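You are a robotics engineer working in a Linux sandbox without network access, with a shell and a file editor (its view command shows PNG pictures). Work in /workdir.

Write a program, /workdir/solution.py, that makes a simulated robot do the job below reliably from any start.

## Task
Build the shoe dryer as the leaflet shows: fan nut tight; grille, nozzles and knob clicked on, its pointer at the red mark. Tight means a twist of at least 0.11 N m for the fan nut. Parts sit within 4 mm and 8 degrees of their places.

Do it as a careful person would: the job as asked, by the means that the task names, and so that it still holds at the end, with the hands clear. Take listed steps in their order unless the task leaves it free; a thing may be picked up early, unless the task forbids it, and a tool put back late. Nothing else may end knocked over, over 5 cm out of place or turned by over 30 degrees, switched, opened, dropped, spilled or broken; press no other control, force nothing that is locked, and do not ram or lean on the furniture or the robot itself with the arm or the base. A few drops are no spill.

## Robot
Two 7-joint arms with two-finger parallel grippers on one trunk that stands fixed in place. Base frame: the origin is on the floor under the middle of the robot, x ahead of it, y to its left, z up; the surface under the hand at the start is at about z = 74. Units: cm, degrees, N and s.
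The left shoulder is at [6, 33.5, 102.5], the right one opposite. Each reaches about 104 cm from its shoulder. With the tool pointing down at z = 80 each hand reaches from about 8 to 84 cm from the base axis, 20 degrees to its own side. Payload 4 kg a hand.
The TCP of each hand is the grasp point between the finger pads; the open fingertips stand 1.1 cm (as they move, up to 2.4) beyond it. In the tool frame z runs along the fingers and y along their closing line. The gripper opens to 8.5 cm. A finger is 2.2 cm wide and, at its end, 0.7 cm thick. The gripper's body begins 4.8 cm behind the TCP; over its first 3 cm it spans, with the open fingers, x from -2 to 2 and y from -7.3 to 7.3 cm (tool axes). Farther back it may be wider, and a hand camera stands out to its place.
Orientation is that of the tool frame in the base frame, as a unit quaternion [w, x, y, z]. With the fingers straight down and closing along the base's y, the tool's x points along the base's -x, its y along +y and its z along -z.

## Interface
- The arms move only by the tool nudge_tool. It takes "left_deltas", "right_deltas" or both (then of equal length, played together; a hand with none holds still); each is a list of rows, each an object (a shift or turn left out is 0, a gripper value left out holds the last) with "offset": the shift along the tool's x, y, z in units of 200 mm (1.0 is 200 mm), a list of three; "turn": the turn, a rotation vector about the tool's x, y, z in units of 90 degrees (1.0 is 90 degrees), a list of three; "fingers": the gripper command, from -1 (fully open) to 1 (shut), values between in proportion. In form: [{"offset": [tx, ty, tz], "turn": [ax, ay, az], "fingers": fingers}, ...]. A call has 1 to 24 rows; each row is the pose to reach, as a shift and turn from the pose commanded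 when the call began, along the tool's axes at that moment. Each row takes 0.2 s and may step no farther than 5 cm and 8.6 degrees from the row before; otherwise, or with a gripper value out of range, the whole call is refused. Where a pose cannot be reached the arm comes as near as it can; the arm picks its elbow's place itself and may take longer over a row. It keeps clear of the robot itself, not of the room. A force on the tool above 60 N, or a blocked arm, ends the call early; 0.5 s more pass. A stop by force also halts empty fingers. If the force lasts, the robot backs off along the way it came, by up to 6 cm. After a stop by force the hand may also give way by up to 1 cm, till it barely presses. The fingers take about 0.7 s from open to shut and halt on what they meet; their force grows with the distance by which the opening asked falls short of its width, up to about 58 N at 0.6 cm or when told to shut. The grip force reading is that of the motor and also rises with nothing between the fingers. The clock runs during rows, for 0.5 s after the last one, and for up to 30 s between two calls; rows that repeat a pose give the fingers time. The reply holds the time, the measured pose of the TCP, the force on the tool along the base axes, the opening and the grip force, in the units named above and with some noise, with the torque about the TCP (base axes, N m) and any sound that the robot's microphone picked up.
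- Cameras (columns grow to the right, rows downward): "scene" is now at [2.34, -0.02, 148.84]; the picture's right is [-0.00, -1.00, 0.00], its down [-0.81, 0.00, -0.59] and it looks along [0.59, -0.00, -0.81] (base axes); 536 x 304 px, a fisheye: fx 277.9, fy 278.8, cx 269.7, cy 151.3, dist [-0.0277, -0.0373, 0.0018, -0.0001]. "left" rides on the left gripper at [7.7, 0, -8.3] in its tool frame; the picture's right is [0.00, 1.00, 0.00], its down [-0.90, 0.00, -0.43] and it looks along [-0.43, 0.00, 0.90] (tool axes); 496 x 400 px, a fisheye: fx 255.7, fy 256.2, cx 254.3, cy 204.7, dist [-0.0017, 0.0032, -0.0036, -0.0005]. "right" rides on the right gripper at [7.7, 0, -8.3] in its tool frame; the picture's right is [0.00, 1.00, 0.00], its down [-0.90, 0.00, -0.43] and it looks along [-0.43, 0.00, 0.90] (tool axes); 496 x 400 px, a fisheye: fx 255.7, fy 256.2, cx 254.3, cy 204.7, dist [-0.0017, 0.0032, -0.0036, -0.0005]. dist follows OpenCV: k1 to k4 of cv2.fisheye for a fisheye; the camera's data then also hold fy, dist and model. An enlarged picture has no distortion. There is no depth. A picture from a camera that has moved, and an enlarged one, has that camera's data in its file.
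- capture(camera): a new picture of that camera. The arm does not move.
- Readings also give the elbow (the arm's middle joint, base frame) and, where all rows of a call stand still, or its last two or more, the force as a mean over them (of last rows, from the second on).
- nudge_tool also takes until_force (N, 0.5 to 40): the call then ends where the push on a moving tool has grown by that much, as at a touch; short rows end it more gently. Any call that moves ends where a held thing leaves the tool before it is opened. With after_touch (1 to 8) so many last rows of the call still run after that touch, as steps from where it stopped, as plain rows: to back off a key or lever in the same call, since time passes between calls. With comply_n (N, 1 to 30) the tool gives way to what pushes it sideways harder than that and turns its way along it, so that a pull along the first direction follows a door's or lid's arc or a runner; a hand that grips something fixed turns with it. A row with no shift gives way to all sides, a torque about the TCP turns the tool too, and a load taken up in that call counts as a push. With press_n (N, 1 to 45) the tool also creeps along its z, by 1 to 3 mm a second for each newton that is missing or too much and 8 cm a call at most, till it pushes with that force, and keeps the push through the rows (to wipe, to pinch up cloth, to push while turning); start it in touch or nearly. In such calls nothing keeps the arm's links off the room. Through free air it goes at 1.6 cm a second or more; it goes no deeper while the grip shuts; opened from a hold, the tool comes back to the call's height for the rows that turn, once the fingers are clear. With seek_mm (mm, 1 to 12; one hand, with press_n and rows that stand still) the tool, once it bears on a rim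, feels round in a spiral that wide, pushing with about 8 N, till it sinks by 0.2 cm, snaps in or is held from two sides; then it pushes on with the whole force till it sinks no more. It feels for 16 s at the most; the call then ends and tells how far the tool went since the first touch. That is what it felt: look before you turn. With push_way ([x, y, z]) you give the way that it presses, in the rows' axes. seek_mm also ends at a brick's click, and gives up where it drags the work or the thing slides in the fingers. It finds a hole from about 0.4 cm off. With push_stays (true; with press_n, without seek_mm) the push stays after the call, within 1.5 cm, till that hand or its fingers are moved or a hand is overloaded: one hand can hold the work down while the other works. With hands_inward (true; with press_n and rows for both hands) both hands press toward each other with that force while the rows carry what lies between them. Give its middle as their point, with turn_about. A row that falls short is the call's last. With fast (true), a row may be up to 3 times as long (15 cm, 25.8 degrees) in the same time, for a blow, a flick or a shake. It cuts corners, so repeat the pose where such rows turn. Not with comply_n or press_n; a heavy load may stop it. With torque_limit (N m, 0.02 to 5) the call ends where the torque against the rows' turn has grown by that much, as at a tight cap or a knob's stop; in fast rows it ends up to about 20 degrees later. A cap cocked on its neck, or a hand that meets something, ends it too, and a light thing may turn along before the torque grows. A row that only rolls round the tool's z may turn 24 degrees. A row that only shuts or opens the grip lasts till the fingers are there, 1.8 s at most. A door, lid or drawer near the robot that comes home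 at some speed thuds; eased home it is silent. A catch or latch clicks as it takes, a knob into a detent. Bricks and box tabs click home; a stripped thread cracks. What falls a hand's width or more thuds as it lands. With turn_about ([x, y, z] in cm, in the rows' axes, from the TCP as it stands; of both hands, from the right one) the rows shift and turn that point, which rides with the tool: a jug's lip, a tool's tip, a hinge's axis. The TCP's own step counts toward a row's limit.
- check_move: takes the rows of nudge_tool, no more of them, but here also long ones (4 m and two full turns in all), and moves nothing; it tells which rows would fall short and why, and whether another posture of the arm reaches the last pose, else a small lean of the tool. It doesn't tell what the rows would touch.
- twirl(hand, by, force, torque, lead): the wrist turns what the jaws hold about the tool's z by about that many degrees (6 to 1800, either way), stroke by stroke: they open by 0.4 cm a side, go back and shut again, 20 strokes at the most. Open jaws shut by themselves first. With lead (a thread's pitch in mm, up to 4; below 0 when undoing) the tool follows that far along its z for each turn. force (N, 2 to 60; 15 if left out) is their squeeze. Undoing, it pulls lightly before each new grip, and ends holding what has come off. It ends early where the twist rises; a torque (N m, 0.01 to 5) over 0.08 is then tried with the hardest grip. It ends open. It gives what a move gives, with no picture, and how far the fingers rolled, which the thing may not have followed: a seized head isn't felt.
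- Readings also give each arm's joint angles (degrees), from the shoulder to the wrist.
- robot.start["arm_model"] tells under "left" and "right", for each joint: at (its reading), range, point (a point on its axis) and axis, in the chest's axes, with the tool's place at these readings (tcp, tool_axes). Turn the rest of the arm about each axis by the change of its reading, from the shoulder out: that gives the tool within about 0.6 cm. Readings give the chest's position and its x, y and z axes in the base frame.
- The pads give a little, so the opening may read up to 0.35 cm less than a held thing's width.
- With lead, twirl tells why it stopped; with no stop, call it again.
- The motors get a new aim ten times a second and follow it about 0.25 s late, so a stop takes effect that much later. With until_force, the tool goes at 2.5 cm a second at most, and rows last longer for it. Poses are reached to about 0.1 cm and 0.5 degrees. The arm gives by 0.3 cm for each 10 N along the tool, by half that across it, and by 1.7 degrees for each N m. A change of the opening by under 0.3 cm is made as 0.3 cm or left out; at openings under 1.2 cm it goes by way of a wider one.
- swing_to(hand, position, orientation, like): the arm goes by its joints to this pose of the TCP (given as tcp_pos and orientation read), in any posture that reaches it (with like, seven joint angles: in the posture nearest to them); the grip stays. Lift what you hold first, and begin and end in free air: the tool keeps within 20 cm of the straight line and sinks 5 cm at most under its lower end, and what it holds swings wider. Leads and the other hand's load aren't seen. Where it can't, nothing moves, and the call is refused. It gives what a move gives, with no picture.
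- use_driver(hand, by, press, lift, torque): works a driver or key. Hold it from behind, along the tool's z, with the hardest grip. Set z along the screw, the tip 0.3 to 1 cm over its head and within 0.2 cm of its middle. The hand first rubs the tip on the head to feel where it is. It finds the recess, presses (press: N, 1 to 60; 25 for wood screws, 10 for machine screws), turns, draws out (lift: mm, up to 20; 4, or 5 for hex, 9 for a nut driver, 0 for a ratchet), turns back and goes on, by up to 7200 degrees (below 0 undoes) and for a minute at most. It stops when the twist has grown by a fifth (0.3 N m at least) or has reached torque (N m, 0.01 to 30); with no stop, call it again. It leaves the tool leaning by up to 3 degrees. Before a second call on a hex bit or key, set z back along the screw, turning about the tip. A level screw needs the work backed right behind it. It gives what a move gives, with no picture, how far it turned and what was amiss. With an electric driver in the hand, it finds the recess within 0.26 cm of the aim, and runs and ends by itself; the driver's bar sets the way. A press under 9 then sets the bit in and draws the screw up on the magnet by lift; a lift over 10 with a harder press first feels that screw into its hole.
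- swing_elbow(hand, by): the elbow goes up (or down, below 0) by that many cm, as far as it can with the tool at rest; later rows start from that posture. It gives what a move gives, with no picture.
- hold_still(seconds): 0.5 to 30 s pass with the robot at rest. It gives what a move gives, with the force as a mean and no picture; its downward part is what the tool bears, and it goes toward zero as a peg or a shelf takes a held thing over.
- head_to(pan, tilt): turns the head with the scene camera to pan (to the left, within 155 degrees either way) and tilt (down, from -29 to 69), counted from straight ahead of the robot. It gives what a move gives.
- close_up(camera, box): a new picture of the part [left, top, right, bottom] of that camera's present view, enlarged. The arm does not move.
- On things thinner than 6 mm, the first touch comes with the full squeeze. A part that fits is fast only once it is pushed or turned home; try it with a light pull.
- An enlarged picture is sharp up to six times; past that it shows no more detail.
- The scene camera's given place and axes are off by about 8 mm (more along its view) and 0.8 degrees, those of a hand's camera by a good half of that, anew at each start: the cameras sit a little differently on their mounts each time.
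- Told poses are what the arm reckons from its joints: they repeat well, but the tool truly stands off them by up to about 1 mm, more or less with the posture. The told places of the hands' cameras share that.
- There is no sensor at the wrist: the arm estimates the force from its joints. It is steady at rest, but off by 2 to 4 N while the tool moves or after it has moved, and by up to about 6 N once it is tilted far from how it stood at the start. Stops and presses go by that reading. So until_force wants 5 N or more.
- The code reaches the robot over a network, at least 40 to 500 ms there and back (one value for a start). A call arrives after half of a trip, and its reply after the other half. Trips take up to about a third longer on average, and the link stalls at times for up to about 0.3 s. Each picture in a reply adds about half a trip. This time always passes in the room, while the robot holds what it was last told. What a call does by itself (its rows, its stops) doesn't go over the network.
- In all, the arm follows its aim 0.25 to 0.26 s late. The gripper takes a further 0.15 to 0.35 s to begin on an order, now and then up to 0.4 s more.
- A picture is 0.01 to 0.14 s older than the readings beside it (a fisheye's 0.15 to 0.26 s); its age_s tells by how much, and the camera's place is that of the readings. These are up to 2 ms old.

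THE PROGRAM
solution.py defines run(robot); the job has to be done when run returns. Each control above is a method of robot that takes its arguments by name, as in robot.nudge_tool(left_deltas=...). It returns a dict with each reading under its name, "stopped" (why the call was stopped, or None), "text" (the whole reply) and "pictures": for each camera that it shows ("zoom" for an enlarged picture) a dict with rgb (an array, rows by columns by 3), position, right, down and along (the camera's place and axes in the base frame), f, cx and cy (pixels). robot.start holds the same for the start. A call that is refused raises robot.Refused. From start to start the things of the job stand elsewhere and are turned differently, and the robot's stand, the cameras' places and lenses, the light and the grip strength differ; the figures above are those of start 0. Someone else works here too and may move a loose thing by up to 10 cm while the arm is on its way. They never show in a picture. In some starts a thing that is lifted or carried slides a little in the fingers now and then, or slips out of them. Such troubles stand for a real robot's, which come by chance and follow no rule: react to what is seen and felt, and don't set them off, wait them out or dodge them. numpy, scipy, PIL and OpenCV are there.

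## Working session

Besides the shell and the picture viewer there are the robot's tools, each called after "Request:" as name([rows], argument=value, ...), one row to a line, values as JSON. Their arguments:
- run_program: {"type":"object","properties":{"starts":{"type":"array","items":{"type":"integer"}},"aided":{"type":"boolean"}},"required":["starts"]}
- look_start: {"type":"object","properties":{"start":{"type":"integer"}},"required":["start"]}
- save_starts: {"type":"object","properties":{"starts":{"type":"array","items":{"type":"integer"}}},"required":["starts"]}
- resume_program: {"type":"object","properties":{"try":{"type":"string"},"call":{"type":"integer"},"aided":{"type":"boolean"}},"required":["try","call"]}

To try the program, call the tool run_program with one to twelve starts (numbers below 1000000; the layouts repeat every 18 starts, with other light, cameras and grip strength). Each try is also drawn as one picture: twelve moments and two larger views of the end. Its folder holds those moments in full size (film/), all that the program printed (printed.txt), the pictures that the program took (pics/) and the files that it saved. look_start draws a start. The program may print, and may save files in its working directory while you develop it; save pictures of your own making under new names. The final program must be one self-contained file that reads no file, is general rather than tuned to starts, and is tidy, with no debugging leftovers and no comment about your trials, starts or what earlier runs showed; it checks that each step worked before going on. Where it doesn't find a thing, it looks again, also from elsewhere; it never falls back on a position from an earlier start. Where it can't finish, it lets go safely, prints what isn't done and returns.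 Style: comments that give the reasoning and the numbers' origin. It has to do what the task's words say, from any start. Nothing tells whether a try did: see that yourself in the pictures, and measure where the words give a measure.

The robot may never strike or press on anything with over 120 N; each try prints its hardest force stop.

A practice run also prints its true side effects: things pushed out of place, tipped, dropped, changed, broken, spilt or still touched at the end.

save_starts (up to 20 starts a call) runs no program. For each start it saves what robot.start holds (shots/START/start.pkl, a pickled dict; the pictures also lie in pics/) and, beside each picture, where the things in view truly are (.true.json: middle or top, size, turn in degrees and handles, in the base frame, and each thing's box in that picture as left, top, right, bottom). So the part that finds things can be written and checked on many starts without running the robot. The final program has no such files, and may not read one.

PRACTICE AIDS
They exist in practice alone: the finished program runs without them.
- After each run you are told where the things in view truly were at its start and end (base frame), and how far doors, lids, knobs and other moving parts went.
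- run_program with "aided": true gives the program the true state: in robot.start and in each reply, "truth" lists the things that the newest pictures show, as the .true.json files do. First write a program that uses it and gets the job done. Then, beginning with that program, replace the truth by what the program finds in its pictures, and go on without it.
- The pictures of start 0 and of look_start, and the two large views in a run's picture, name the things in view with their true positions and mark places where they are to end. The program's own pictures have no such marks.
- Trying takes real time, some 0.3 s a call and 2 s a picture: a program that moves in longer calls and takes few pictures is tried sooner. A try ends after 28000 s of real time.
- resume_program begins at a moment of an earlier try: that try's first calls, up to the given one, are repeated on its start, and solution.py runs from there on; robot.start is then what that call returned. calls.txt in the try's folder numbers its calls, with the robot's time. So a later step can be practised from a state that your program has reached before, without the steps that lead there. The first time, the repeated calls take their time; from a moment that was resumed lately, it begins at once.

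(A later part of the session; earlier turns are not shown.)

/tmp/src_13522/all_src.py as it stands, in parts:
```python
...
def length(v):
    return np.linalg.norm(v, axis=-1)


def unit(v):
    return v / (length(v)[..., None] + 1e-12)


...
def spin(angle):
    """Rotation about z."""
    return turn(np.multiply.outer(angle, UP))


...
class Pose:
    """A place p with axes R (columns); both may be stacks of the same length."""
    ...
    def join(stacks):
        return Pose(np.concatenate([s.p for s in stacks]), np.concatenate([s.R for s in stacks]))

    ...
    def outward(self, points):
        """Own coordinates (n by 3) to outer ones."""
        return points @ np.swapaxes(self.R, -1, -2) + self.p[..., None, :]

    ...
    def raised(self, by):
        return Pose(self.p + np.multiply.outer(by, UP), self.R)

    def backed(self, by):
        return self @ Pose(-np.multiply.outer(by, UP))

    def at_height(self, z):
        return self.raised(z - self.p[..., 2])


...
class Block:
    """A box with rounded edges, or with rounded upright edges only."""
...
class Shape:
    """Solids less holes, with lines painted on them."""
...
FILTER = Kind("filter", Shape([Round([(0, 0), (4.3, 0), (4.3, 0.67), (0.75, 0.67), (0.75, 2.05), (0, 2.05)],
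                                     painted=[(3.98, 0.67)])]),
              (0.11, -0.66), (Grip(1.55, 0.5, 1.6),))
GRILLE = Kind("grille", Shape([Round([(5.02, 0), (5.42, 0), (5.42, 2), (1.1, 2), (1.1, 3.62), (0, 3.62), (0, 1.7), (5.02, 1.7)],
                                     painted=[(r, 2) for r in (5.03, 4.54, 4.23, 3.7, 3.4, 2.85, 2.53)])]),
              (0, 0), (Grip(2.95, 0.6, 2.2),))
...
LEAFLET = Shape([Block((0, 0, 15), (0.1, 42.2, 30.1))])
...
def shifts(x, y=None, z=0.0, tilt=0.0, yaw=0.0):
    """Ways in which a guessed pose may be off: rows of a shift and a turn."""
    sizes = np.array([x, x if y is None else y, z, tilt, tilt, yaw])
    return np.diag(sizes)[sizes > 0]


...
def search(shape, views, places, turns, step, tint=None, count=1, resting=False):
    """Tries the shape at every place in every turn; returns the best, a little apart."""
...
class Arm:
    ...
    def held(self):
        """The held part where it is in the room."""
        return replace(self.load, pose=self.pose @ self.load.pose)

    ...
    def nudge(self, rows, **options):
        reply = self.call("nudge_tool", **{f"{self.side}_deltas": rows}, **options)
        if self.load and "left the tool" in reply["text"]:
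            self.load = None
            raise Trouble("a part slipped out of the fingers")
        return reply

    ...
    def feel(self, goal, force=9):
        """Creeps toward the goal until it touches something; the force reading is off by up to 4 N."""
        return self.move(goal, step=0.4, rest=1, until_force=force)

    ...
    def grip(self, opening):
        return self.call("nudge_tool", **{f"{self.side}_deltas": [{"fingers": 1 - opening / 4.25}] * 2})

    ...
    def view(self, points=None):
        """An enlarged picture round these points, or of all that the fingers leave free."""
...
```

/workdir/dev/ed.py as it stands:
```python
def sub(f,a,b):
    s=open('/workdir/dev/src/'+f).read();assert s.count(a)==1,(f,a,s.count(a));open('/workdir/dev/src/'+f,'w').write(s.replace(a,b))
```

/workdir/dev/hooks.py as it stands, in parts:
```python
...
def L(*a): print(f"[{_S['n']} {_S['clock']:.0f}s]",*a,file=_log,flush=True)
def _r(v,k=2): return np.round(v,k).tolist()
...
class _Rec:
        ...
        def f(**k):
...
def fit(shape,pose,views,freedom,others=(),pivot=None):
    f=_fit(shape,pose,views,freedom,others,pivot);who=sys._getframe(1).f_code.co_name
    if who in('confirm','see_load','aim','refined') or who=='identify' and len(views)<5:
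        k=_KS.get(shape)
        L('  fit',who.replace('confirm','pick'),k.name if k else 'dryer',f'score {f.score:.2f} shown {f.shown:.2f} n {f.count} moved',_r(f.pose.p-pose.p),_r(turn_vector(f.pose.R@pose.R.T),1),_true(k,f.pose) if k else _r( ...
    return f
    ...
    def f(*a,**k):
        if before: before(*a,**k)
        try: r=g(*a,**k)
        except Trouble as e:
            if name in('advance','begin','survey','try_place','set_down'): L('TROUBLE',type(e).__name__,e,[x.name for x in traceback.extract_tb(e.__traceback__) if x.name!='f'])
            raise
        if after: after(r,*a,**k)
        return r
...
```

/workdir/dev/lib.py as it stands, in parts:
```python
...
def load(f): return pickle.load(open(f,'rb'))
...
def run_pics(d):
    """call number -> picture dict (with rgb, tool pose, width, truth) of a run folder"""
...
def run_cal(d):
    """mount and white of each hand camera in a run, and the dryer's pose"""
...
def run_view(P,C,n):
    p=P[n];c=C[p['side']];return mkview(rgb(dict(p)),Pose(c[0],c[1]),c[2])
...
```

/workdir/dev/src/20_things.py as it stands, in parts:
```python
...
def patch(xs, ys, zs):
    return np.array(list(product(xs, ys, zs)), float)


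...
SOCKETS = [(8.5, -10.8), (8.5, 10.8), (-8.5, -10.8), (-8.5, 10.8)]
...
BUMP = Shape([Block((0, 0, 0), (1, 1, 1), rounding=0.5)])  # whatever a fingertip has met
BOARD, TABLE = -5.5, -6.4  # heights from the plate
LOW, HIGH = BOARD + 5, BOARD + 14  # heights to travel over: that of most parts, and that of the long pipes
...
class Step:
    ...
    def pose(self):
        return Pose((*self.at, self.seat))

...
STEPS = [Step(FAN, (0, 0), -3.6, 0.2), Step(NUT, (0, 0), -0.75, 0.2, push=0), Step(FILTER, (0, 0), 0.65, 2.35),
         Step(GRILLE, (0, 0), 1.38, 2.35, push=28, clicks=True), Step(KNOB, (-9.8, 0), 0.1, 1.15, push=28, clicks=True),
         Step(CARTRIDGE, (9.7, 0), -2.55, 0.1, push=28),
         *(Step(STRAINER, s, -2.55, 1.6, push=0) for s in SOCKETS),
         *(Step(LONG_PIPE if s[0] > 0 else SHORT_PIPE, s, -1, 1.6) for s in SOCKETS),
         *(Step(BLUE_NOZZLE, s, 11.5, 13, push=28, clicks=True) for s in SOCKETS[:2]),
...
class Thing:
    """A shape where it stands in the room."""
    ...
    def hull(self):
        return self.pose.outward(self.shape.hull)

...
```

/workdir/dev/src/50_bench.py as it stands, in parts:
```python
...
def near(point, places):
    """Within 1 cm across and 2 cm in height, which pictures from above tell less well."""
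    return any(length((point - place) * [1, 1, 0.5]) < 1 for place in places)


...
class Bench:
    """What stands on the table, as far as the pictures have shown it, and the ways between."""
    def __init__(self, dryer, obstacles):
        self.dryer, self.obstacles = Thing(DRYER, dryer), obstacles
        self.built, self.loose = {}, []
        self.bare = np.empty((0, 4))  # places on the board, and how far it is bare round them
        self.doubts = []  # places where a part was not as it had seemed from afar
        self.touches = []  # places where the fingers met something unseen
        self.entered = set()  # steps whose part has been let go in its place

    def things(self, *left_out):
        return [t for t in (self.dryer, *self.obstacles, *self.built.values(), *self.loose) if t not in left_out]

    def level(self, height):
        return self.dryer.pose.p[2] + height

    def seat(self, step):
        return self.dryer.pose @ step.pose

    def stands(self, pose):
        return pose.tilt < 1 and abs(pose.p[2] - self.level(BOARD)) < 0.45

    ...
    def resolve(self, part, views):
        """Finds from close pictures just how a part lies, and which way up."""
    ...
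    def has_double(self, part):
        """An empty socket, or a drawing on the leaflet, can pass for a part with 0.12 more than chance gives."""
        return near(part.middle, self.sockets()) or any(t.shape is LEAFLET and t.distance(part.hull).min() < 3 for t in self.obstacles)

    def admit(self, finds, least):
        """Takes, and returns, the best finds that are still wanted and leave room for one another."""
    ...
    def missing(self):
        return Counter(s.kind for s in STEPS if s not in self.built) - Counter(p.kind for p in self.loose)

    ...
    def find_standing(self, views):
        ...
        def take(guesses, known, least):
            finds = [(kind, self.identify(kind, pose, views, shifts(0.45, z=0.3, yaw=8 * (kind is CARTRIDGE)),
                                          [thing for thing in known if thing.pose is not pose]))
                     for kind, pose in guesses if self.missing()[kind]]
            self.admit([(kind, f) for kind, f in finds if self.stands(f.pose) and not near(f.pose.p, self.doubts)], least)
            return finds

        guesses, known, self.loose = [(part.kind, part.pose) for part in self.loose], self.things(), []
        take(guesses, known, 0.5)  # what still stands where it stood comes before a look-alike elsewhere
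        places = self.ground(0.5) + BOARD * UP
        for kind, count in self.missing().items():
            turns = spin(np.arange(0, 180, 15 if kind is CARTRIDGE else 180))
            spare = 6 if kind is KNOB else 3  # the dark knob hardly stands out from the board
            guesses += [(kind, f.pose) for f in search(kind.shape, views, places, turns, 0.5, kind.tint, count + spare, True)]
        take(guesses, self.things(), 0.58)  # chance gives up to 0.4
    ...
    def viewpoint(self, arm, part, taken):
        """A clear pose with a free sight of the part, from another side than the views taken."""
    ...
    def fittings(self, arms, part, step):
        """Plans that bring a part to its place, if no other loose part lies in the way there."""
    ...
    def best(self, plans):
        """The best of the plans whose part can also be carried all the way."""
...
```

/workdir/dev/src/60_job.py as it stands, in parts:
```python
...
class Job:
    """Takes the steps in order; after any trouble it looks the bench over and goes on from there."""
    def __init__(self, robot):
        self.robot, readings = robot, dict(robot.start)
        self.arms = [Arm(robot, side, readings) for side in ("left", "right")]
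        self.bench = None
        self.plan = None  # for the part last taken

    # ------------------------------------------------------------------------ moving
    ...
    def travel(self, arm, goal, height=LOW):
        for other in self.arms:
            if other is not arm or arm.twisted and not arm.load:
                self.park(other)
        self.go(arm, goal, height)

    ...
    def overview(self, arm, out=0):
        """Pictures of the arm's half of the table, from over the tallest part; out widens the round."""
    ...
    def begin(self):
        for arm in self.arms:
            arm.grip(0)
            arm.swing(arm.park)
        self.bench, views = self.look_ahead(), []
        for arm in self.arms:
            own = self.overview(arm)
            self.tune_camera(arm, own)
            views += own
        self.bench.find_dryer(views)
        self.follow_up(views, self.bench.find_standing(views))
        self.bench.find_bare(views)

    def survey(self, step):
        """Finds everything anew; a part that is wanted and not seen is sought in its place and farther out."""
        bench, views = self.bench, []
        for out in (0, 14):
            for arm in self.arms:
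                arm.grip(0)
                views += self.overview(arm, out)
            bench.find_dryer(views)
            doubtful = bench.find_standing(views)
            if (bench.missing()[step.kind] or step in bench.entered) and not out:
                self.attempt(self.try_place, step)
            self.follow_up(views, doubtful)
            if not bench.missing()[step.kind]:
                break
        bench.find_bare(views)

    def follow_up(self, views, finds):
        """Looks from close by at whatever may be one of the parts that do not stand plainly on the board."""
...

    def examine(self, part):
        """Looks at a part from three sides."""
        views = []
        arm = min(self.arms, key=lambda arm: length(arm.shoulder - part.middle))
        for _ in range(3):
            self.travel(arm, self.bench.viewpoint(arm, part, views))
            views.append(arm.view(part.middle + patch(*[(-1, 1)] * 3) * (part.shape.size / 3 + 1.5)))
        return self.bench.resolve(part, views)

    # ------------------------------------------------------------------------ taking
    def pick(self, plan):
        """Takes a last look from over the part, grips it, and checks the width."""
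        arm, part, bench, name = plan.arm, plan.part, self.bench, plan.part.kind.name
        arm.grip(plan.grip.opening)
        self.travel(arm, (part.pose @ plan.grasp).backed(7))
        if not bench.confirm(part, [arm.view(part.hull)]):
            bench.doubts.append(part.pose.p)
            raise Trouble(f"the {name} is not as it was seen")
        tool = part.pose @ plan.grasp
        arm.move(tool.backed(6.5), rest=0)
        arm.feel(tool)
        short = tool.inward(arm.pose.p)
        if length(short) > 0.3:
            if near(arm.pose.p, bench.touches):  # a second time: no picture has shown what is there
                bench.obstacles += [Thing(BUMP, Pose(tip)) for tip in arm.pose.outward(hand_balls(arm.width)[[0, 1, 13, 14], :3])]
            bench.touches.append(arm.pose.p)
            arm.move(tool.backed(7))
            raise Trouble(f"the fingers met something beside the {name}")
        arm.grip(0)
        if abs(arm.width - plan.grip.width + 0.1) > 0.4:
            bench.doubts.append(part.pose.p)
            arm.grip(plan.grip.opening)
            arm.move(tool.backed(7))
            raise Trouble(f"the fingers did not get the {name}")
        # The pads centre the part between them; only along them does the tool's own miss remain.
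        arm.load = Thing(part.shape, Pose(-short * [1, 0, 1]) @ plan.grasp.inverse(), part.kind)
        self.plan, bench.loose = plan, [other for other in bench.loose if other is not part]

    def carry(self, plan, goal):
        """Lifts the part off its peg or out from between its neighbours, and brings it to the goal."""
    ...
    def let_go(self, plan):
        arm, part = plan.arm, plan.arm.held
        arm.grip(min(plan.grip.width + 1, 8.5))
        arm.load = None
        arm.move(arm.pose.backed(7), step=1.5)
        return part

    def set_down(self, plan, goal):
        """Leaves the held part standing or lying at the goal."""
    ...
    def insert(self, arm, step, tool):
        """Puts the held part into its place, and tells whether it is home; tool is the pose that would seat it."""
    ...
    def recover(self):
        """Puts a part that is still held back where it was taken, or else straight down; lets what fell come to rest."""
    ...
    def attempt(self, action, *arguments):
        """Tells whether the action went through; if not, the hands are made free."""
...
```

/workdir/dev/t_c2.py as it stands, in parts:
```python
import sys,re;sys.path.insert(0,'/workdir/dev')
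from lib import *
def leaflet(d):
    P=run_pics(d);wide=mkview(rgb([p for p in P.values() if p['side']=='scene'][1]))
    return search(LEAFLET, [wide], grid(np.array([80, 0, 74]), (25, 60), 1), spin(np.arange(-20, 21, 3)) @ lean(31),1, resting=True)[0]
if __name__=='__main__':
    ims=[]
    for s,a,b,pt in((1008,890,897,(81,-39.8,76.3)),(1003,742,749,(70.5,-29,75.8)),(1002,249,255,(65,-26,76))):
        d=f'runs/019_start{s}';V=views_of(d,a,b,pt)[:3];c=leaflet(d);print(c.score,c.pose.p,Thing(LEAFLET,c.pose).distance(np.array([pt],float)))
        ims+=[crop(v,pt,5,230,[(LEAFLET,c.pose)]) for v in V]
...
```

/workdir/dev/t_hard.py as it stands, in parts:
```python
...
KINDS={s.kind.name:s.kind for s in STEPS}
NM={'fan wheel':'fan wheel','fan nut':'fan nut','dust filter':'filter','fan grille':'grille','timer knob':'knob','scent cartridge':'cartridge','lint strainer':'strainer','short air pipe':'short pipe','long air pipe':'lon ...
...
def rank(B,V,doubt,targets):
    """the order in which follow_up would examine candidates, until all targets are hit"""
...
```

```bash
cd /workdir; cat > dev/t_hard2.py <<'E'
import sys,re;sys.path.insert(0,'/workdir/dev')
from t_hard import *
# landing place relative to the tool when the loss was noticed
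for d in sorted(glob.glob('runs/01[6-9]_*')):
    if not os.path.exists(d+'/rec.pkl'): continue
    st,rec=load(d+'/rec.pkl');R=[r for r in rec if not isinstance(r[2],str)];o=[]
    for l in open(d+'/log.txt'):
        if ' plan ' in l: side=l.split('plan ')[1].split()[0];src=np.array(eval(re.search(r'from (\[.*?\])',l)[1]))
        m=re.search(r'DROP (.*?) \((\[.*?\]), (\d+)',l)
        if m:
            n=int(l[1:].split()[0]);p=np.array(R[n-2][2][side+'_tcp_pos']);c=np.array(eval(m[2]))
            if c[2]<77.5 or int(m[3])>0 or c[2]>80: o.append(f"{m[1][:3]} {length((c-p)[:2]):.0f}")
    if o: print(d[5:],', '.join(o))
E
python3 dev/t_hard2.py
```

```text
018_start11 kno 3, kno 16, car 3, str 3, str 3
018_start16 kno 5, kno 7, car 16, str 8, str 5
018_start2 kno 1, car 4, str 4, str 12
018_start3 fan 4, fan 5, fan 2, fil 3, fil 5, kno 6
018_start4 fan 5, fan 5, fan 5
018_start7 fan 5, fan 3, fan 6, fan 3, fil 5, kno 2, kno 8
018_start8 fan 3, fan 2, fan 4, fan 8
019_start1001 fan 4, fan 4
019_start1002 kno 3, kno 5, car 3, str 6
019_start1003 kno 4, kno 14, car 10, str 4
019_start1004 car 3, str 9, str 3, str 5, str 4, str 8
019_start1005 kno 4, car 4, str 7
019_start1006 kno 5, kno 9, car 3, car 10, str 4, str 4, str 10, str 7
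019_start1007 kno 9, car 4, str 7, str 4, str 4, str 2, str 7
019_start1008 kno 3, kno 1, car 8, str 10, str 4, str 7, str 3, str 3, str 3, str 3
```

```bash
cd /workdir; python3 - <<'E'
import sys;sys.path.insert(0,'dev')
from ed import sub
sub('20_things.py','''BOARD, TABLE =''','''ZONE = Shape([Block((0, 0, 0), (20, 20, 1))])  # within which most parts come to rest that fall over its middle
BOARD, TABLE =''')
sub('50_bench.py','''        self.touches = []''','''        self.mishaps = []  # places of the hand when a part went missing
        self.touches = []''')
sub('50_bench.py','''            self.admit([(kind, f) for kind, f in finds if self.stands(f.pose) and not near(f.pose.p, self.doubts)], least)
            return finds

        guesses, known, self.loose = [(part.kind, part.pose) for part in self.loose], self.things(), []
        take(guesses, known, 0.5)  # what still stands where it stood comes before a look-alike elsewhere
''','''            self.admit([(kind, f) for kind, f in finds if self.stands(f.pose) and not near(f.pose.p, self.doubts)
                        and not self.has_double(Thing(kind.shape, f.pose))], least)
            return finds

        # What is still where it was comes before a look-alike elsewhere; a fallen part keeps its pose from close by.
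        guesses, known = [(part.kind, part.pose) for part in self.loose], self.things()
        self.loose = [part for part in self.loose if not self.stands(part.pose) and not near(part.pose.p, self.doubts)
                      and fit(part.shape, part.pose, views, shifts(0.1), self.things(part)).score > 0.5]
        take(guesses, known, 0.5)
''')
sub('60_job.py','''            self.follow_up(views, doubtful)
            if not bench.missing()[step.kind]:
                break
''','''            for place in reversed(bench.mishaps):
                if bench.missing() and not out:
                    with suppress(Trouble):
                        self.follow_up(self.close_views(Thing(ZONE, Pose(place).at_height(bench.level(0)))), [])
            self.follow_up(views, doubtful)
            if not bench.missing()[step.kind]:
                break
        bench.mishaps = bench.mishaps[-2:] if bench.missing() else []
''')
sub('60_job.py','''    def examine(self, part):
        """Looks at a part from three sides."""
        views = []
        arm = min(self.arms, key=lambda arm: length(arm.shoulder - part.middle))
        for _ in range(3):
            self.travel(arm, self.bench.viewpoint(arm, part, views))
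            views.append(arm.view(part.middle + patch(*[(-1, 1)] * 3) * (part.shape.size / 3 + 1.5)))
        return self.bench.resolve(part, views)
''','''    def close_views(self, thing):
        """Pictures from three sides."""
        arm, views = min(self.arms, key=lambda arm: length(arm.shoulder - thing.middle)), []
        for _ in range(3):
            self.travel(arm, self.bench.viewpoint(arm, thing, views))
            views.append(arm.view(thing.middle + patch(*[(-1, 1)] * 3) * (thing.shape.size / 3 + 1.5)))
        return views

    def examine(self, part):
        return self.bench.resolve(part, self.close_views(part))
''')
sub('60_job.py','''        self.plan = None  # for the part last taken
''','''        self.plan = None  # for the part in work
''')
sub('60_job.py','''        arm.grip(plan.grip.opening)
        self.travel(arm, (part.pose @ plan.grasp).backed(7))
''','''        self.plan = plan
        arm.grip(plan.grip.opening)
        self.travel(arm, (part.pose @ plan.grasp).backed(7))
''')
sub('60_job.py','''        self.plan, bench.loose = plan, [other for other in bench.loose if other is not part]
''','''        bench.loose = [other for other in bench.loose if other is not part]
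''')
sub('60_job.py','''        for arm in self.arms:
            if arm.load:
                self.bench.doubts.append(self.plan.part.pose.p)
                with suppress(Trouble):
                    self.set_down(self.plan, self.plan.part.pose)
            if arm.load:
                with suppress(Trouble):
                    arm.feel(arm.pose.raised(self.bench.level(TABLE) - arm.held.hull[:, 2].min()), force=6)
                    self.let_go(self.plan)
        self.robot.hold_still(seconds=3)
''','''        plan, self.plan = self.plan, None
        if plan:
            arm = plan.arm
            self.bench.mishaps.append(arm.pose.p)
            if arm.load:
                self.bench.doubts.append(plan.part.pose.p)
                with suppress(Trouble):
                    self.set_down(plan, plan.part.pose)
            if arm.load:
                with suppress(Trouble):
                    arm.feel(arm.pose.raised(self.bench.level(TABLE) - arm.held.hull[:, 2].min()), force=6)
                    self.let_go(plan)
        self.robot.hold_still(seconds=3)
''')
E
cat > dev/scatter.py <<'E'

# ======== development only: lets small parts fall near the dryer and photographs where they lie
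import zlib
_CAP=1500
def _work(self):
    rng=np.random.default_rng(zlib.crc32(self.robot.start['pictures']['scene']['rgb'].tobytes()))
    if not any(self.attempt(self.begin) for _ in range(3)): return
    b=self.bench
    for k in (2,3):
        self.attempt(self.advance,STEPS[k]);L('RESULT',k,STEPS[k].kind.name,'ok' if STEPS[k] in b.built else 'FAILED')
    for k in (6,7,8,9,4,1):
        step=STEPS[k]
        try:
            plan=b.best(p for part in b.loose if part.kind is step.kind for p in b.fittings(self.arms,part,step))
            if not plan: continue
            self.pick(plan);arm=plan.arm
            while True:
                xy=rng.uniform(-1,1,2)*(14.5,16.5)
                if min(length(xy-s) for s in SOCKETS)>4.5 and length(xy)>2 and length(xy-(9.7,0))>4 and all(length((b.dryer.pose.p+[*xy,0]-m)[:2])>7 for m in b.mishaps): break
            p=b.dryer.pose.outward(np.array([[*xy,5.5 if length(xy)<7.5 else 3.5]]))[0]
            self.carry(plan,Pose(p,plan.goal.R))
            d=rng.normal(size=2);d=np.r_[unit(d),0]@arm.pose.R/20
            arm.load=None
            arm.nudge([{'offset':list(d*.9*i),'fingers':1-5.2/4.25} for i in range(1,7)])
            self.robot.hold_still(seconds=2);b.mishaps.append(arm.pose.p);arm.grip(0)
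            L('SCATTER',step.kind.name,_r(arm.pose.p,1))
            self.close_views(Thing(ZONE,Pose(b.mishaps[-1]).at_height(b.level(0))));L('SEEN')
        except Trouble as e:
            L('TROUBLE',e);self.recover()
    for arm in self.arms: arm.grip(0);self.overview(arm)
    L('OVERVIEW')
Job.work=_work
E
dev/mk.sh dev/hooks.py dev/scatter.py; OMP_NUM_THREADS=1 python3 dev/t_plan.py 3 13 2>&1 | tail -8
```

```text
1819 solution.py
3 8s fan :r10(18,8)m-2 fan :r0(-9,7)m-3 filt:l10(-1,5)m1 gril:r10(34,8)m1 knob:r0(-91,-14)m-0 cart:l10(89,-27)m1 stra:r19(6,-18)m-2 stra:l0(-8,2)m-1 stra:l0(-17,6)m-1 stra:l0(18,-3)m-1 long:l19(-0,-1)m1 long:l10(3,2)m2 shor:l0(-6,6)m3 shor:l0(-64,-3)m3 blue:l19(105,-1)m-0 blue:l10(-80,2)m1 oran:l0(4,6)m2 oran:l0(3,12)m2
13 9s fan :r0(14,5)m-1 fan :r0(-37,5)m-2 filt:l0(5,-5)m1 gril:r0(5,5)m2 knob:r0(21,-33)m-1 cart:l0(55,-30)m2 stra:r10(-2,5)m-1 stra:l0(-7,-6)m-2 stra:l0(-22,-5)m-2 stra:r10(-5,-11)m-2 long:l10(0,7)m2 long:l0(-3,-6)m3 shor:l0(-70,-5)m3 RIGHT shor:l75(13,147)m-6 shor:l0(-7,0)m3 blue:r10(7,4)m1 blue:l0(-67,-6)m2 oran:l0(3,-5)m2 oran:l0(-3,0)m2
```

Request:
run_program(starts=[1009,1010,1011,1012,1013,1014], aided=true)

```text
start 1009: the program ran to its end; ended at 464 s after 187 calls; force stops 0; side effects: none; picture: runs/020_start1009/film.png
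truly, at the start (base frame, cm): fan wheel middle [55.8, -27.0, 76.3], turned -57.0 degrees; dust filter middle [44.5, -26.0, 75.9], turned -90.0 degrees; scent cartridge middle [36.0, -33.6, 77.4], turned -111.0 degrees; lint strainer middle [37.5, 19.0, 75.6], turned -90.0 degrees; long air pipe middle [57.5, 40.0, 81.9], turned -90.0 degrees; lint strainer middle [37.5, 26.0, 75.6], turned -90.0 degrees; long air pipe middle [57.5, 26.0, 81.9], turned -90.0 degrees; lint strainer middle [37.5, 33.0, 75.6], turned -90.0 degrees; short air pipe middle [57.5, 19.0, 79.4], turned -90.0 degrees; lint strainer middle [34.4, 41.4, 75.6], turned 35.0 degrees; short air pipe middle [57.5, 33.0, 79.4], turned -90.0 degrees; fan nut middle [30.3, -32.3, 75.5], turned 167.0 degrees; fan grille middle [55.5, -39.5, 76.7], turned -90.0 degrees; timer knob middle [38.9, -41.5, 75.9], turned 10.0 degrees; blue shoe nozzle middle [47.0, 19.0, 78.0], turned -90.0 degrees; blue shoe nozzle middle [47.0, 34.0, 78.0], turned -90.0 degrees
truly, at the end (base frame, cm): fan wheel middle [55.8, -27.0, 76.3], turned -57.0 degrees; dust filter middle [49.1, -2.0, 82.1], turned -75.0 degrees; scent cartridge middle [36.0, -33.6, 77.4], turned -111.0 degrees; lint strainer middle [57.6, 3.2, 81.1], turned -135.0 degrees; long air pipe middle [57.5, 40.0, 81.9], turned -90.0 degrees; lint strainer middle [39.6, 1.1, 81.1], turned -90.0 degrees; long air pipe middle [57.5, 26.0, 81.9], turned -90.0 degrees; lint strainer middle [37.5, 3.7, 81.1], turned -135.0 degrees; short air pipe middle [57.5, 19.0, 79.4], turned -90.0 degrees; lint strainer middle [29.7, 33.2, 75.6], turned 31.0 degrees; short air pipe middle [57.5, 33.0, 79.4], turned -90.0 degrees; fan nut middle [30.3, -32.3, 75.5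], turned 167.0 degrees; fan grille middle [49.0, -2.0, 83.6], turned -59.0 degrees; timer knob middle [33.6, -18.1, 75.9], turned -82.0 degrees; blue shoe nozzle middle [47.0, 19.0, 78.0], turned -90.0 degrees; blue shoe nozzle middle [47.0, 34.0, 78.0], turned -90.0 degrees
Not done: a fan wheel is not fitted, a fan nut is not fitted, a knob is not fitted, a cartridge is not fitted, a strainer is not fitted, a strainer is not fitted, a strainer is not fitted, a strainer is not fitted, a long pipe is not fitted, a long pipe is not fitted, a short pipe is not fitted, a short pipe is not fitted, a blue nozzle is not fitted, a blue nozzle is not fitted, a orange nozzle is not fitted, a orange nozzle is not fitted.

start 1010: the program ran to its end; ended at 423 s after 201 calls; force stops 0; side effects: none; picture: runs/020_start1010/film.png
truly, at the start (base frame, cm): fan wheel middle [55.9, -19.5, 76.3], turned 153.0 degrees; dust filter middle [44.5, -21.0, 75.9], turned -90.0 degrees; scent cartridge middle [27.1, -16.9, 77.4], turned 139.0 degrees; lint strainer middle [37.5, 24.0, 75.6], turned -90.0 degrees; long air pipe middle [57.5, 45.0, 81.9], turned -90.0 degrees; lint strainer middle [37.5, 31.0, 75.6], turned -90.0 degrees; long air pipe middle [57.5, 31.0, 81.9], turned -90.0 degrees; lint strainer middle [37.5, 38.0, 75.6], turned -90.0 degrees; short air pipe middle [57.5, 24.0, 79.4], turned -90.0 degrees; lint strainer middle [37.5, 45.0, 75.6], turned -90.0 degrees; short air pipe middle [57.5, 38.0, 79.4], turned -90.0 degrees; fan nut middle [37.7, -32.1, 75.5], turned 24.0 degrees; fan grille middle [55.5, -34.5, 76.7], turned -90.0 degrees; timer knob middle [33.2, -39.8, 75.9], turned 26.0 degrees; blue shoe nozzle middle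 [47.0, 24.0, 78.0], turned -90.0 degrees; blue shoe nozzle middle [47.0, 39.0, 78.0], turned -90.0 degrees
truly, at the end (base frame, cm): fan wheel middle [55.9, -19.5, 76.3], turned 153.0 degrees; dust filter middle [49.1, 3.0, 82.1], turned -60.0 degrees; scent cartridge middle [27.1, -16.9, 77.4], turned 139.0 degrees; lint strainer middle [33.7, -7.3, 75.6], turned -120.0 degrees; long air pipe middle [57.5, 45.0, 81.9], turned -90.0 degrees; lint strainer middle [41.4, 8.4, 81.1], turned -105.0 degrees; long air pipe middle [57.5, 31.0, 81.9], turned -90.0 degrees; lint strainer middle [40.3, 4.6, 81.1], turned -53.0 degrees; short air pipe middle [57.5, 24.0, 79.4], turned -90.0 degrees; lint strainer middle [49.6, -3.8, 82.0], turned -171.0 degrees; short air pipe middle [57.5, 38.0, 79.4], turned -90.0 degrees; fan nut middle [37.7, -32.1, 75.5], turned 24.0 degrees; fan grille middle [49.0, 3.0, 83.6], turned -44.0 degrees; timer knob middle [50.5, 13.7, 81.4], turned -83.0 degrees; blue shoe nozzle middle [47.0, 24.0, 78.0], turned -90.0 degrees; blue shoe nozzle middle [47.0, 39.0, 78.0], turned -90.0 degrees
Not done: a fan wheel is not fitted, a fan nut is not fitted, a knob is not fitted, a cartridge is not fitted, a strainer is not fitted, a strainer is not fitted, a strainer is not fitted, a strainer is not fitted, a long pipe is not fitted, a long pipe is not fitted, a short pipe is not fitted, a short pipe is not fitted, a blue nozzle is not fitted, a blue nozzle is not fitted, a orange nozzle is not fitted, a orange nozzle is not fitted.

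start 1011: the program ran to its end; ended at 418 s after 200 calls; force stops 0; side effects: none; picture: runs/020_start1011/film.png
truly, at the start (base frame, cm): fan wheel middle [68.7, -15.5, 76.3], turned -179.0 degrees; dust filter middle [54.5, -16.0, 75.9], turned -90.0 degrees; scent cartridge middle [42.2, -13.0, 77.4], turned 142.0 degrees; lint strainer middle [47.5, 29.0, 75.6], turned -90.0 degrees; long air pipe middle [67.5, 50.0, 81.9], turned -90.0 degrees; lint strainer middle [47.5, 36.0, 75.6], turned -90.0 degrees; long air pipe middle [67.5, 36.0, 81.9], turned -90.0 degrees; lint strainer middle [47.5, 43.0, 75.6], turned -90.0 degrees; short air pipe middle [67.5, 29.0, 79.4], turned -90.0 degrees; lint strainer middle [47.5, 50.0, 75.6], turned -90.0 degrees; short air pipe middle [67.5, 43.0, 79.4], turned -90.0 degrees; fan nut middle [57.2, -25.7, 75.5], turned -116.0 degrees; fan grille middle [65.5, -29.5, 76.7], turned -90.0 degrees; timer knob middle [48.7, -33.0, 75.9], turned 151.0 degrees; blue shoe nozzle middle [57.0, 29.0, 78.0], turned -90.0 degrees; blue shoe nozzle middle [57.0, 44.0, 78.0], turned -90.0 degrees
truly, at the end (base frame, cm): fan wheel middle [68.7, -15.5, 76.3], turned -179.0 degrees; dust filter middle [59.1, 8.0, 82.1], turned -75.0 degrees; scent cartridge middle [42.2, -13.0, 77.4], turned 142.0 degrees; lint strainer middle [77.1, -6.7, 74.8], turned -47.0 degrees; long air pipe middle [67.5, 50.0, 81.9], turned -90.0 degrees; lint strainer middle [40.9, 16.4, 75.6], turned -98.0 degrees; long air pipe middle [67.5, 36.0, 81.9], turned -90.0 degrees; lint strainer middle [56.6, -6.0, 81.1], turned -165.0 degrees; short air pipe middle [67.5, 29.0, 79.4], turned -90.0 degrees; lint strainer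 middle [71.4, 14.2, 81.1], turned -135.0 degrees; short air pipe middle [67.5, 43.0, 79.4], turned -90.0 degrees; fan nut middle [57.2, -25.7, 75.5], turned -116.0 degrees; fan grille middle [59.0, 8.0, 83.5], turned -90.0 degrees; timer knob middle [48.7, -33.1, 75.9], turned 151.0 degrees; blue shoe nozzle middle [57.0, 29.0, 78.0], turned -90.0 degrees; blue shoe nozzle middle [57.0, 44.0, 78.0], turned -90.0 degrees
Not done: a fan wheel is not fitted, a fan nut is not fitted, a knob is not fitted, a cartridge is not fitted, a strainer is not fitted, a strainer is not fitted, a strainer is not fitted, a strainer is not fitted, a long pipe is not fitted, a long pipe is not fitted, a short pipe is not fitted, a short pipe is not fitted, a blue nozzle is not fitted, a blue nozzle is not fitted, a orange nozzle is not fitted, a orange nozzle is not fitted.

start 1012: the program ran to its end; ended at 488 s after 208 calls; force stops 0; side effects: none; picture: runs/020_start1012/film.png
truly, at the start (base frame, cm): fan wheel middle [66.5, -25.5, 76.3], turned -90.0 degrees; dust filter middle [54.5, -26.0, 75.9], turned -90.0 degrees; scent cartridge middle [41.7, -28.0, 77.4], turned 66.0 degrees; lint strainer middle [47.5, 19.0, 75.6], turned -90.0 degrees; long air pipe middle [67.5, 40.0, 81.9], turned -90.0 degrees; lint strainer middle [47.5, 26.0, 75.6], turned -90.0 degrees; long air pipe middle [67.5, 26.0, 81.9], turned -90.0 degrees; lint strainer middle [47.5, 33.0, 75.6], turned -90.0 degrees; short air pipe middle [67.5, 19.0, 79.4], turned -90.0 degrees; lint strainer middle [47.4, 41.3, 75.6], turned -45.0 degrees; short air pipe middle [67.5, 33.0, 79.4], turned -90.0 degrees; fan nut middle [43.1, -36.6, 75.5], turned -138.0 degrees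; fan grille middle [64.1, -42.8, 76.7], turned 10.0 degrees; timer knob middle [48.5, -40.8, 75.9], turned 106.0 degrees; blue shoe nozzle middle [57.0, 19.0, 78.0], turned -90.0 degrees; blue shoe nozzle middle [57.0, 34.0, 78.0], turned -90.0 degrees
truly, at the end (base frame, cm): fan wheel middle [66.5, -25.5, 76.3], turned -90.0 degrees; dust filter middle [59.1, -2.0, 82.1], turned -61.0 degrees; scent cartridge middle [41.7, -28.0, 77.4], turned 66.0 degrees; lint strainer middle [80.6, -2.3, 74.7], turned -135.0 degrees; long air pipe middle [67.5, 40.0, 81.9], turned -90.0 degrees; lint strainer middle [57.4, 5.8, 81.1], turned -105.0 degrees; long air pipe middle [67.5, 26.0, 81.9], turned -90.0 degrees; lint strainer middle [52.0, 0.8, 81.1], turned -1.0 degrees; short air pipe middle [67.5, 19.0, 79.4], turned -90.0 degrees; lint strainer middle [47.4, 41.3, 75.6], turned -45.0 degrees; short air pipe middle [67.5, 33.0, 79.4], turned -90.0 degrees; fan nut middle [43.1, -36.6, 75.5], turned -138.0 degrees; fan grille middle [59.0, -2.0, 83.6], turned 54.0 degrees; timer knob middle [39.8, -13.7, 75.9], turned -47.0 degrees; blue shoe nozzle middle [57.0, 19.0, 78.0], turned -90.0 degrees; blue shoe nozzle middle [57.0, 34.0, 78.0], turned -90.0 degrees
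Not done: a fan wheel is not fitted, a fan nut is not fitted, a knob is not fitted, a cartridge is not fitted, a strainer is not fitted, a strainer is not fitted, a strainer is not fitted, a strainer is not fitted, a long pipe is not fitted, a long pipe is not fitted, a short pipe is not fitted, a short pipe is not fitted, a blue nozzle is not fitted, a blue nozzle is not fitted, a orange nozzle is not fitted, a orange nozzle is not fitted.

start 1013: the program ran to its end; ended at 373 s after 163 calls; force stops 0; side effects: none; picture: runs/020_start1013/film.png
truly, at the start (base frame, cm): fan wheel middle [56.5, -20.5, 76.3], turned -90.0 degrees; dust filter middle [43.0, -20.4, 75.9], turned -180.0 degrees; scent cartridge middle [32.1, -17.5, 77.4], turned 36.0 degrees; lint strainer middle [31.4, 46.1, 75.6], turned 157.0 degrees; long air pipe middle [60.2, 46.6, 81.9], turned -51.0 degrees; lint strainer middle [37.5, 31.0, 75.6], turned -90.0 degrees; long air pipe middle [57.5, 31.0, 81.9], turned -90.0 degrees; lint strainer middle [37.5, 38.0, 75.6], turned -90.0 degrees; short air pipe middle [57.5, 24.0, 79.4], turned -90.0 degrees; lint strainer middle [37.5, 45.0, 75.6], turned -90.0 degrees; short air pipe middle [57.5, 38.0, 79.4], turned -90.0 degrees; fan nut middle [46.5, -29.3, 75.5], turned 164.0 degrees; fan grille middle [55.5, -34.5, 76.7], turned -90.0 degrees; timer knob middle [38.5, -38.1, 75.9], turned -25.0 degrees; blue shoe nozzle middle [47.0, 24.0, 78.0], turned -90.0 degrees; blue shoe nozzle middle [47.0, 39.0, 78.0], turned -90.0 degrees
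truly, at the end (base frame, cm): fan wheel middle [56.5, -20.5, 76.3], turned -90.0 degrees; dust filter middle [49.0, 3.0, 82.1], turned -150.0 degrees; scent cartridge middle [32.1, -17.5, 77.4], turned 36.0 degrees; lint strainer middle [31.4, 46.1, 75.6], turned 157.0 degrees; long air pipe middle [60.2, 46.6, 81.9], turned -51.0 degrees; lint strainer middle [40.9, 24.5, 75.6], turned -87.0 degrees; long air pipe middle [57.5, 31.0, 81.9], turned -90.0 degrees; lint strainer middle [37.5, 38.0, 75.6], turned -90.0 degrees; short air pipe middle [57.5, 24.0, 79.4], turned -90.0 degrees; lint strainer middle [45.5, 19.2, 76.5], turned -171.0 degrees; short air pipe middle [57.5, 38.0, 79.4], turned -90.0 degrees; fan nut middle [46.5, -29.3, 75.5], turned 164.0 degrees; fan grille middle [49.0, 3.0, 83.6], turned -45.0 degrees; timer knob middle [34.6, 10.4, 75.9], turned -104.0 degrees; blue shoe nozzle middle [47.0, 24.0, 78.0], turned -90.0 degrees; blue shoe nozzle middle [47.0, 39.0, 78.0], turned -90.0 degrees
Not done: a fan wheel is not fitted, a fan nut is not fitted, a knob is not fitted, a cartridge is not fitted, a strainer is not fitted, a strainer is not fitted, a strainer is not fitted, a strainer is not fitted, a long pipe is not fitted, a long pipe is not fitted, a short pipe is not fitted, a short pipe is not fitted, a blue nozzle is not fitted, a blue nozzle is not fitted, a orange nozzle is not fitted, a orange nozzle is not fitted.

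start 1014: the program ran to its end; ended at 470 s after 219 calls; force stops 0; side effects: none; picture: runs/020_start1014/film.png
truly, at the start (base frame, cm): fan wheel middle [57.6, -23.4, 76.3], turned -173.0 degrees; dust filter middle [44.5, -26.0, 75.9], turned -90.0 degrees; scent cartridge middle [32.0, -38.1, 77.4], turned 8.0 degrees; lint strainer middle [37.5, 19.0, 75.6], turned -90.0 degrees; long air pipe middle [57.5, 40.0, 81.9], turned -90.0 degrees; lint strainer middle [37.5, 26.0, 75.6], turned -90.0 degrees; long air pipe middle [57.5, 26.0, 81.9], turned -90.0 degrees; lint strainer middle [37.5, 33.0, 75.6], turned -90.0 degrees; short air pipe middle [57.5, 19.0, 79.4], turned -90.0 degrees; lint strainer middle [37.5, 40.0, 75.6], turned -90.0 degrees; short air pipe middle [57.5, 33.0, 79.4], turned -90.0 degrees; fan nut middle [28.1, -31.2, 75.5], turned 131.0 degrees; fan grille middle [53.3, -38.2, 76.7], turned 12.0 degrees; timer knob middle [36.1, -46.6, 75.9], turned 76.0 degrees; blue shoe nozzle middle [47.0, 19.0, 78.0], turned -90.0 degrees; blue shoe nozzle middle [47.0, 34.0, 78.0], turned -90.0 degrees
truly, at the end (base frame, cm): fan wheel middle [57.6, -23.4, 76.3], turned -173.0 degrees; dust filter middle [49.1, -2.0, 82.1], turned -74.0 degrees; scent cartridge middle [32.0, -38.1, 77.4], turned 8.0 degrees; lint strainer middle [48.5, 11.9, 81.1], turned -123.0 degrees; long air pipe middle [57.5, 40.0, 81.9], turned -90.0 degrees; lint strainer middle [46.6, 9.3, 81.1], turned -90.0 degrees; long air pipe middle [57.5, 26.0, 81.9], turned -90.0 degrees; lint strainer middle [56.8, 14.2, 76.5], turned 178.0 degrees; short air pipe middle [57.5, 19.0, 79.4], turned -90.0 degrees; lint strainer middle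 [59.0, 5.2, 81.1], turned -180.0 degrees; short air pipe middle [57.5, 33.0, 79.4], turned -90.0 degrees; fan nut middle [28.1, -31.2, 75.5], turned 131.0 degrees; fan grille middle [49.0, -2.0, 83.6], turned 58.0 degrees; timer knob middle [72.5, -1.2, 75.0], turned -7.0 degrees; blue shoe nozzle middle [47.0, 19.0, 78.0], turned -90.0 degrees; blue shoe nozzle middle [47.0, 34.0, 78.0], turned -90.0 degrees
Not done: a fan wheel is not fitted, a fan nut is not fitted, a knob is not fitted, a cartridge is not fitted, a strainer is not fitted, a strainer is not fitted, a strainer is not fitted, a strainer is not fitted, a long pipe is not fitted, a long pipe is not fitted, a short pipe is not fitted, a short pipe is not fitted, a blue nozzle is not fitted, a blue nozzle is not fitted, a orange nozzle is not fitted, a orange nozzle is not fitted.
```

```bash
cd /workdir; for s in 1009 1010 1011 1012 1013 1014; do echo $s; grep -E "TROUBLE|SCATTER|Error" runs/020_start$s/log.txt | cut -c1-130; done
```

```text
1009
[94 244s] SCATTER strainer [61.4, 5.3, 86.9]
[113 296s] SCATTER strainer [42.8, -1.7, 86.9]
[132 345s] SCATTER strainer [42.0, 2.9, 86.6]
[146 376s] TROUBLE the fingers did not get the strainer
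[159 410s] SCATTER knob [29.8, -16.6, 86.7]
1010
[96 206s] SCATTER strainer [29.2, -8.3, 86.8]
[115 241s] SCATTER strainer [53.4, -3.8, 88.8]
[135 287s] SCATTER strainer [44.8, -0.6, 88.9]
[153 329s] SCATTER strainer [37.0, 10.5, 86.9]
[174 381s] SCATTER knob [54.6, 13.5, 86.8]
1011
[96 210s] SCATTER strainer [77.2, -6.1, 86.8]
[117 256s] SCATTER strainer [67.1, 15.0, 86.6]
[137 301s] SCATTER strainer [59.1, -3.1, 86.8]
[157 348s] SCATTER strainer [42.3, 19.6, 86.8]
[171 371s] TROUBLE no clear way for the right arm
1012
[108 257s] SCATTER strainer [68.8, -0.3, 86.9]
[128 311s] SCATTER strainer [50.9, -3.0, 86.8]
[143 347s] TROUBLE no clear way for the left arm
[162 392s] SCATTER strainer [53.5, 4.0, 86.6]
[181 437s] SCATTER knob [40.1, -10.6, 86.9]
1013
[91 214s] TROUBLE the fingers did not get the strainer
[105 249s] SCATTER strainer [48.6, 17.6, 86.8]
[116 273s] TROUBLE the strainer is not as it was seen
[121 287s] TROUBLE the strainer is not as it was seen
[134 319s] SCATTER knob [34.9, 5.9, 86.8]
1014
[109 232s] SCATTER strainer [48.8, 16.3, 86.8]
[130 286s] SCATTER strainer [50.2, 7.6, 86.9]
[150 331s] SCATTER strainer [55.3, 7.7, 86.8]
[171 377s] SCATTER strainer [54.4, 10.4, 86.8]
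[192 422s] SCATTER knob [58.4, -8.9, 86.9]
```

```bash
cd /workdir; cat > dev/t_scat.py <<'E'
import sys,re;sys.path.insert(0,'/workdir/dev')
from t_hard import *
def scat(d):
    P=run_pics(d);C=run_cal(d);lf=leaflet(d).pose
    for l in open(d+'/log.txt'):
        if l[0]!='[': continue
        n=int(l[1:].split()[0]);m=re.search(r'SCATTER (.*?) (\[.*\])',l)
        if m: a,kind,at=n,KINDS[m[1]],np.array(eval(m[2]))
        if 'SEEN' in l:
            ks=[k for k in P if a<k<=n];V=[run_view(P,C,k) for k in ks];T={}
            for k in ks:
                for t in P[k]['truth'] or []:
                    for key in [key for key in T if key[0]==t['name'] and length(np.array(key[1])-t['centre'])<1]: del T[key]
                    T[t['name'],tuple(t['centre'])]=t
            yield n,kind,at,V,[t for t in T.values() if t['name'] in NM],C,lf
if __name__=='__main__':
  for d in sorted(glob.glob('runs/020_*'))[int(sys.argv[1])::2]:
    old=[]
    for n,kind,at,V,T,C,lf in scat(d):
        c=[t for t in T if NM[t['name']]==kind.name and not any(length(np.array(t['centre'])-o)<.7 for o in old)]
        c=sorted(c,key=lambda t:length((t['centre']-at)[:2]))[:1]
        if not c: print(d[-4:],n,'not in view');continue
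        old.append(np.array(c[0]['centre']))
        B=Bench(Pose(*C['dryer']),[Thing(LEAFLET,lf)])
        for s in STEPS[2:4]: B.built[s]=Thing(s.kind.shape,B.seat(s),s.kind)
        for t in T:
            k=KINDS[NM[t['name']]]
            if t is not c[0] and k not in(FILTER,GRILLE): B.loose.append(Thing(k.shape,Pose(t['centre'],spin(t['yaw']+90))@Pose(-k.shape.middle),k))
        n0=len(B.loose);B.missing=lambda B=B,n0=n0,kind=kind:Counter({kind:1} if len(B.loose)==n0 else {})
        t0=time.time();desc=(kind.name,c[0]['centre'],c[0]['tilt'],round(float(length((c[0]['centre']-at)[:2]))))
        o=rank(B,V,[],c);print(d[-4:],n,desc,' '.join(o),'LOST' if c else '',f'{time.time()-t0:.0f}s',flush=True)
E
(OMP_NUM_THREADS=1 timeout 570 python3 dev/t_scat.py 0 > /tmp/h0 2>&1 & OMP_NUM_THREADS=1 timeout 570 python3 dev/t_scat.py 1 > /tmp/h1 2>&1; wait); sort /tmp/h0 /tmp/h1 | cut -c1-220
```

```text
1009 101 ('strainer', [57.6, 3.2, 81.1], 0, 4) x[33, -22, 76]0.50/500 x[33, -16, 76]0.50/500 x[33, -12, 76]0.50/500 x[33, -8, 76]0.50/500 x[33, -4, 76]0.50/500 x[33, 0, 76]0.50/500 LOST 21s
1009 120 ('strainer', [39.6, 1.1, 81.1], 0, 4) x[32, 38, 76]0.50/500 x[58, 29, 76]0.50/500 x[35, -43, 76]0.50/500 x[59, 23, 76]0.50/500 x[37, 41, 76]0.50/500 HIT0.58/206  22s
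1009 138 ('strainer', [37.5, 3.7, 81.1], 0, 5) x[53, -21, 76]0.50/500 x[58, 29, 76]0.50/500 x[58, 36, 76]0.50/500 x[38, -18, 76]0.50/500 x[42, -19, 76]0.50/500 x[46, -19, 76]0.50/500 LOST 21s
1009 165 ('knob', [33.6, -18.1, 75.9], 0, 4) HIT1.00/165  4s
1010 102 ('strainer', [33.7, -7.3, 75.6], 0, 5) HIT0.50/500  4s
1010 123 ('strainer', [49.6, -3.8, 82.0], 90, 4) x[34, 9, 76]0.50/500 x[34, 13, 76]0.50/500 x[34, 21, 76]0.50/500 x[54, 28, 76]0.50/500 x[42, 21, 76]0.50/500 x[58, 27, 76]0.50/500 LOST 21s
1010 142 ('strainer', [40.3, 4.6, 81.1], 180, 7) x[45, 28, 76]0.50/500 x[52, 21, 76]0.50/500 x[58, 27, 76]0.50/500 x[35, 43, 76]0.50/500 x[37, 18, 76]0.50/500 x[61, 18, 76]0.50/500 LOST 21s
1010 160 ('strainer', [41.4, 8.4, 81.1], 0, 5) x[40, -15, 76]0.50/500 x[44, -15, 76]0.50/500 x[48, -15, 76]0.50/500 x[52, -15, 76]0.50/500 x[56, -14, 76]0.50/500 x[58, 41, 76]0.50/500 LOST 18s
1010 181 ('knob', [50.5, 13.7, 81.4], 0, 4) HIT1.05/182  5s
1011 103 ('strainer', [77.1, -6.7, 74.8], 180, 1) x[43, 2, 76]0.50/500 x[43, 6, 76]0.50/500 x[43, 10, 76]0.50/500 x[43, 14, 76]0.50/500 x[55, 24, 76]0.50/500 x[65, 46, 76]0.50/500 LOST 15s
1011 125 ('strainer', [71.4, 14.2, 81.1], 0, 4) x[44, -8, 76]0.50/500 x[44, -4, 76]0.50/500 x[44, 0, 76]0.50/500 x[44, 4, 76]0.50/500 x[44, 8, 76]0.50/500 x[44, 12, 76]0.50/500 LOST 18s
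1011 145 ('strainer', [56.6, -6.0, 81.1], 0, 4) x[45, 23, 76]0.50/500 x[55, 24, 76]0.50/500 x[59, 24, 76]0.50/500 x[63, 24, 76]0.50/500 x[67, 24, 76]0.50/500 x[68, 32, 76]0.50/500 LOST 21s
1011 163 ('strainer', [40.9, 16.4, 75.6], 180, 3) x[69, 46, 76]0.50/500 HIT0.50/500  4s
1012 115 ('strainer', [80.6, -2.3, 74.7], 0, 12) x[44, -6, 76]0.50/500 x[44, -2, 76]0.50/500 x[44, 2, 76]0.50/500 x[44, 6, 76]0.50/500 x[44, 11, 76]0.50/500 x[47, -38, 76]0.50/500 LOST 20s
1012 135 ('strainer', [52.0, 0.8, 81.1], 0, 4) x[66, 15, 76]0.50/500 x[68, 36, 76]0.50/500 x[69, 29, 76]0.50/500 x[69, 22, 76]0.50/500 x[48, 13, 76]0.50/500 HIT0.64/211  20s
1012 168 ('strainer', [57.4, 5.8, 81.1], 0, 4) x[69, 36, 76]0.50/500 x[70, -20, 76]0.50/500 x[70, 29, 76]0.50/500 x[70, 21, 76]0.50/500 x[48, -18, 76]0.50/500 x[52, -19, 76]0.50/500 LOST 20s
1012 187 ('knob', [39.8, -13.7, 75.9], 180, 3) HIT0.50/500  3s
1013 113 ('strainer', [45.5, 19.2, 76.5], 90, 3) x[60, 41, 76]0.50/500 HIT0.50/500  4s
1013 143 ('knob', [34.6, 10.4, 75.9], 0, 5) HIT0.50/500  4s
1014 118 ('strainer', [48.4, 11.9, 81.1], 0, 4) x[60, 35, 76]0.50/500 x[35, -6, 76]0.50/500 x[60, 28, 76]0.50/500 HIT0.49/222  17s
1014 138 ('strainer', [46.6, 9.3, 81.1], 0, 4) x[53, -20, 76]0.50/500 x[54, 37, 76]0.50/500 x[61, -19, 76]0.50/500 x[34, -15, 76]0.50/500 x[58, 36, 76]0.50/500 x[57, -18, 76]0.50/500 LOST 20s
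1014 158 ('strainer', [59.0, 5.2, 81.1], 0, 4) x[33, -13, 76]0.50/500 x[33, -9, 76]0.50/500 x[33, -5, 76]0.50/500 x[54, -19, 76]0.50/500 x[43, -21, 76]0.50/500 x[47, -19, 76]0.50/500 LOST 20s
1014 179 ('strainer', [56.8, 14.2, 76.5], 90, 4) x[54, -19, 76]0.50/500 x[32, -35, 76]0.50/500 x[33, -18, 76]0.50/500 x[40, -46, 76]0.50/500 x[47, -20, 76]0.50/500 HIT0.50/500  21s
1014 198 ('knob', [72.5, -1.2, 75.0], 180, 16) x[33, -11, 76]0.50/500 x[33, -3, 76]0.50/500 x[33, 1, 76]0.50/500 x[33, 5, 76]0.50/500 x[33, 9, 76]0.50/500 x[34, -7, 76]0.50/500 LOST 20s
```

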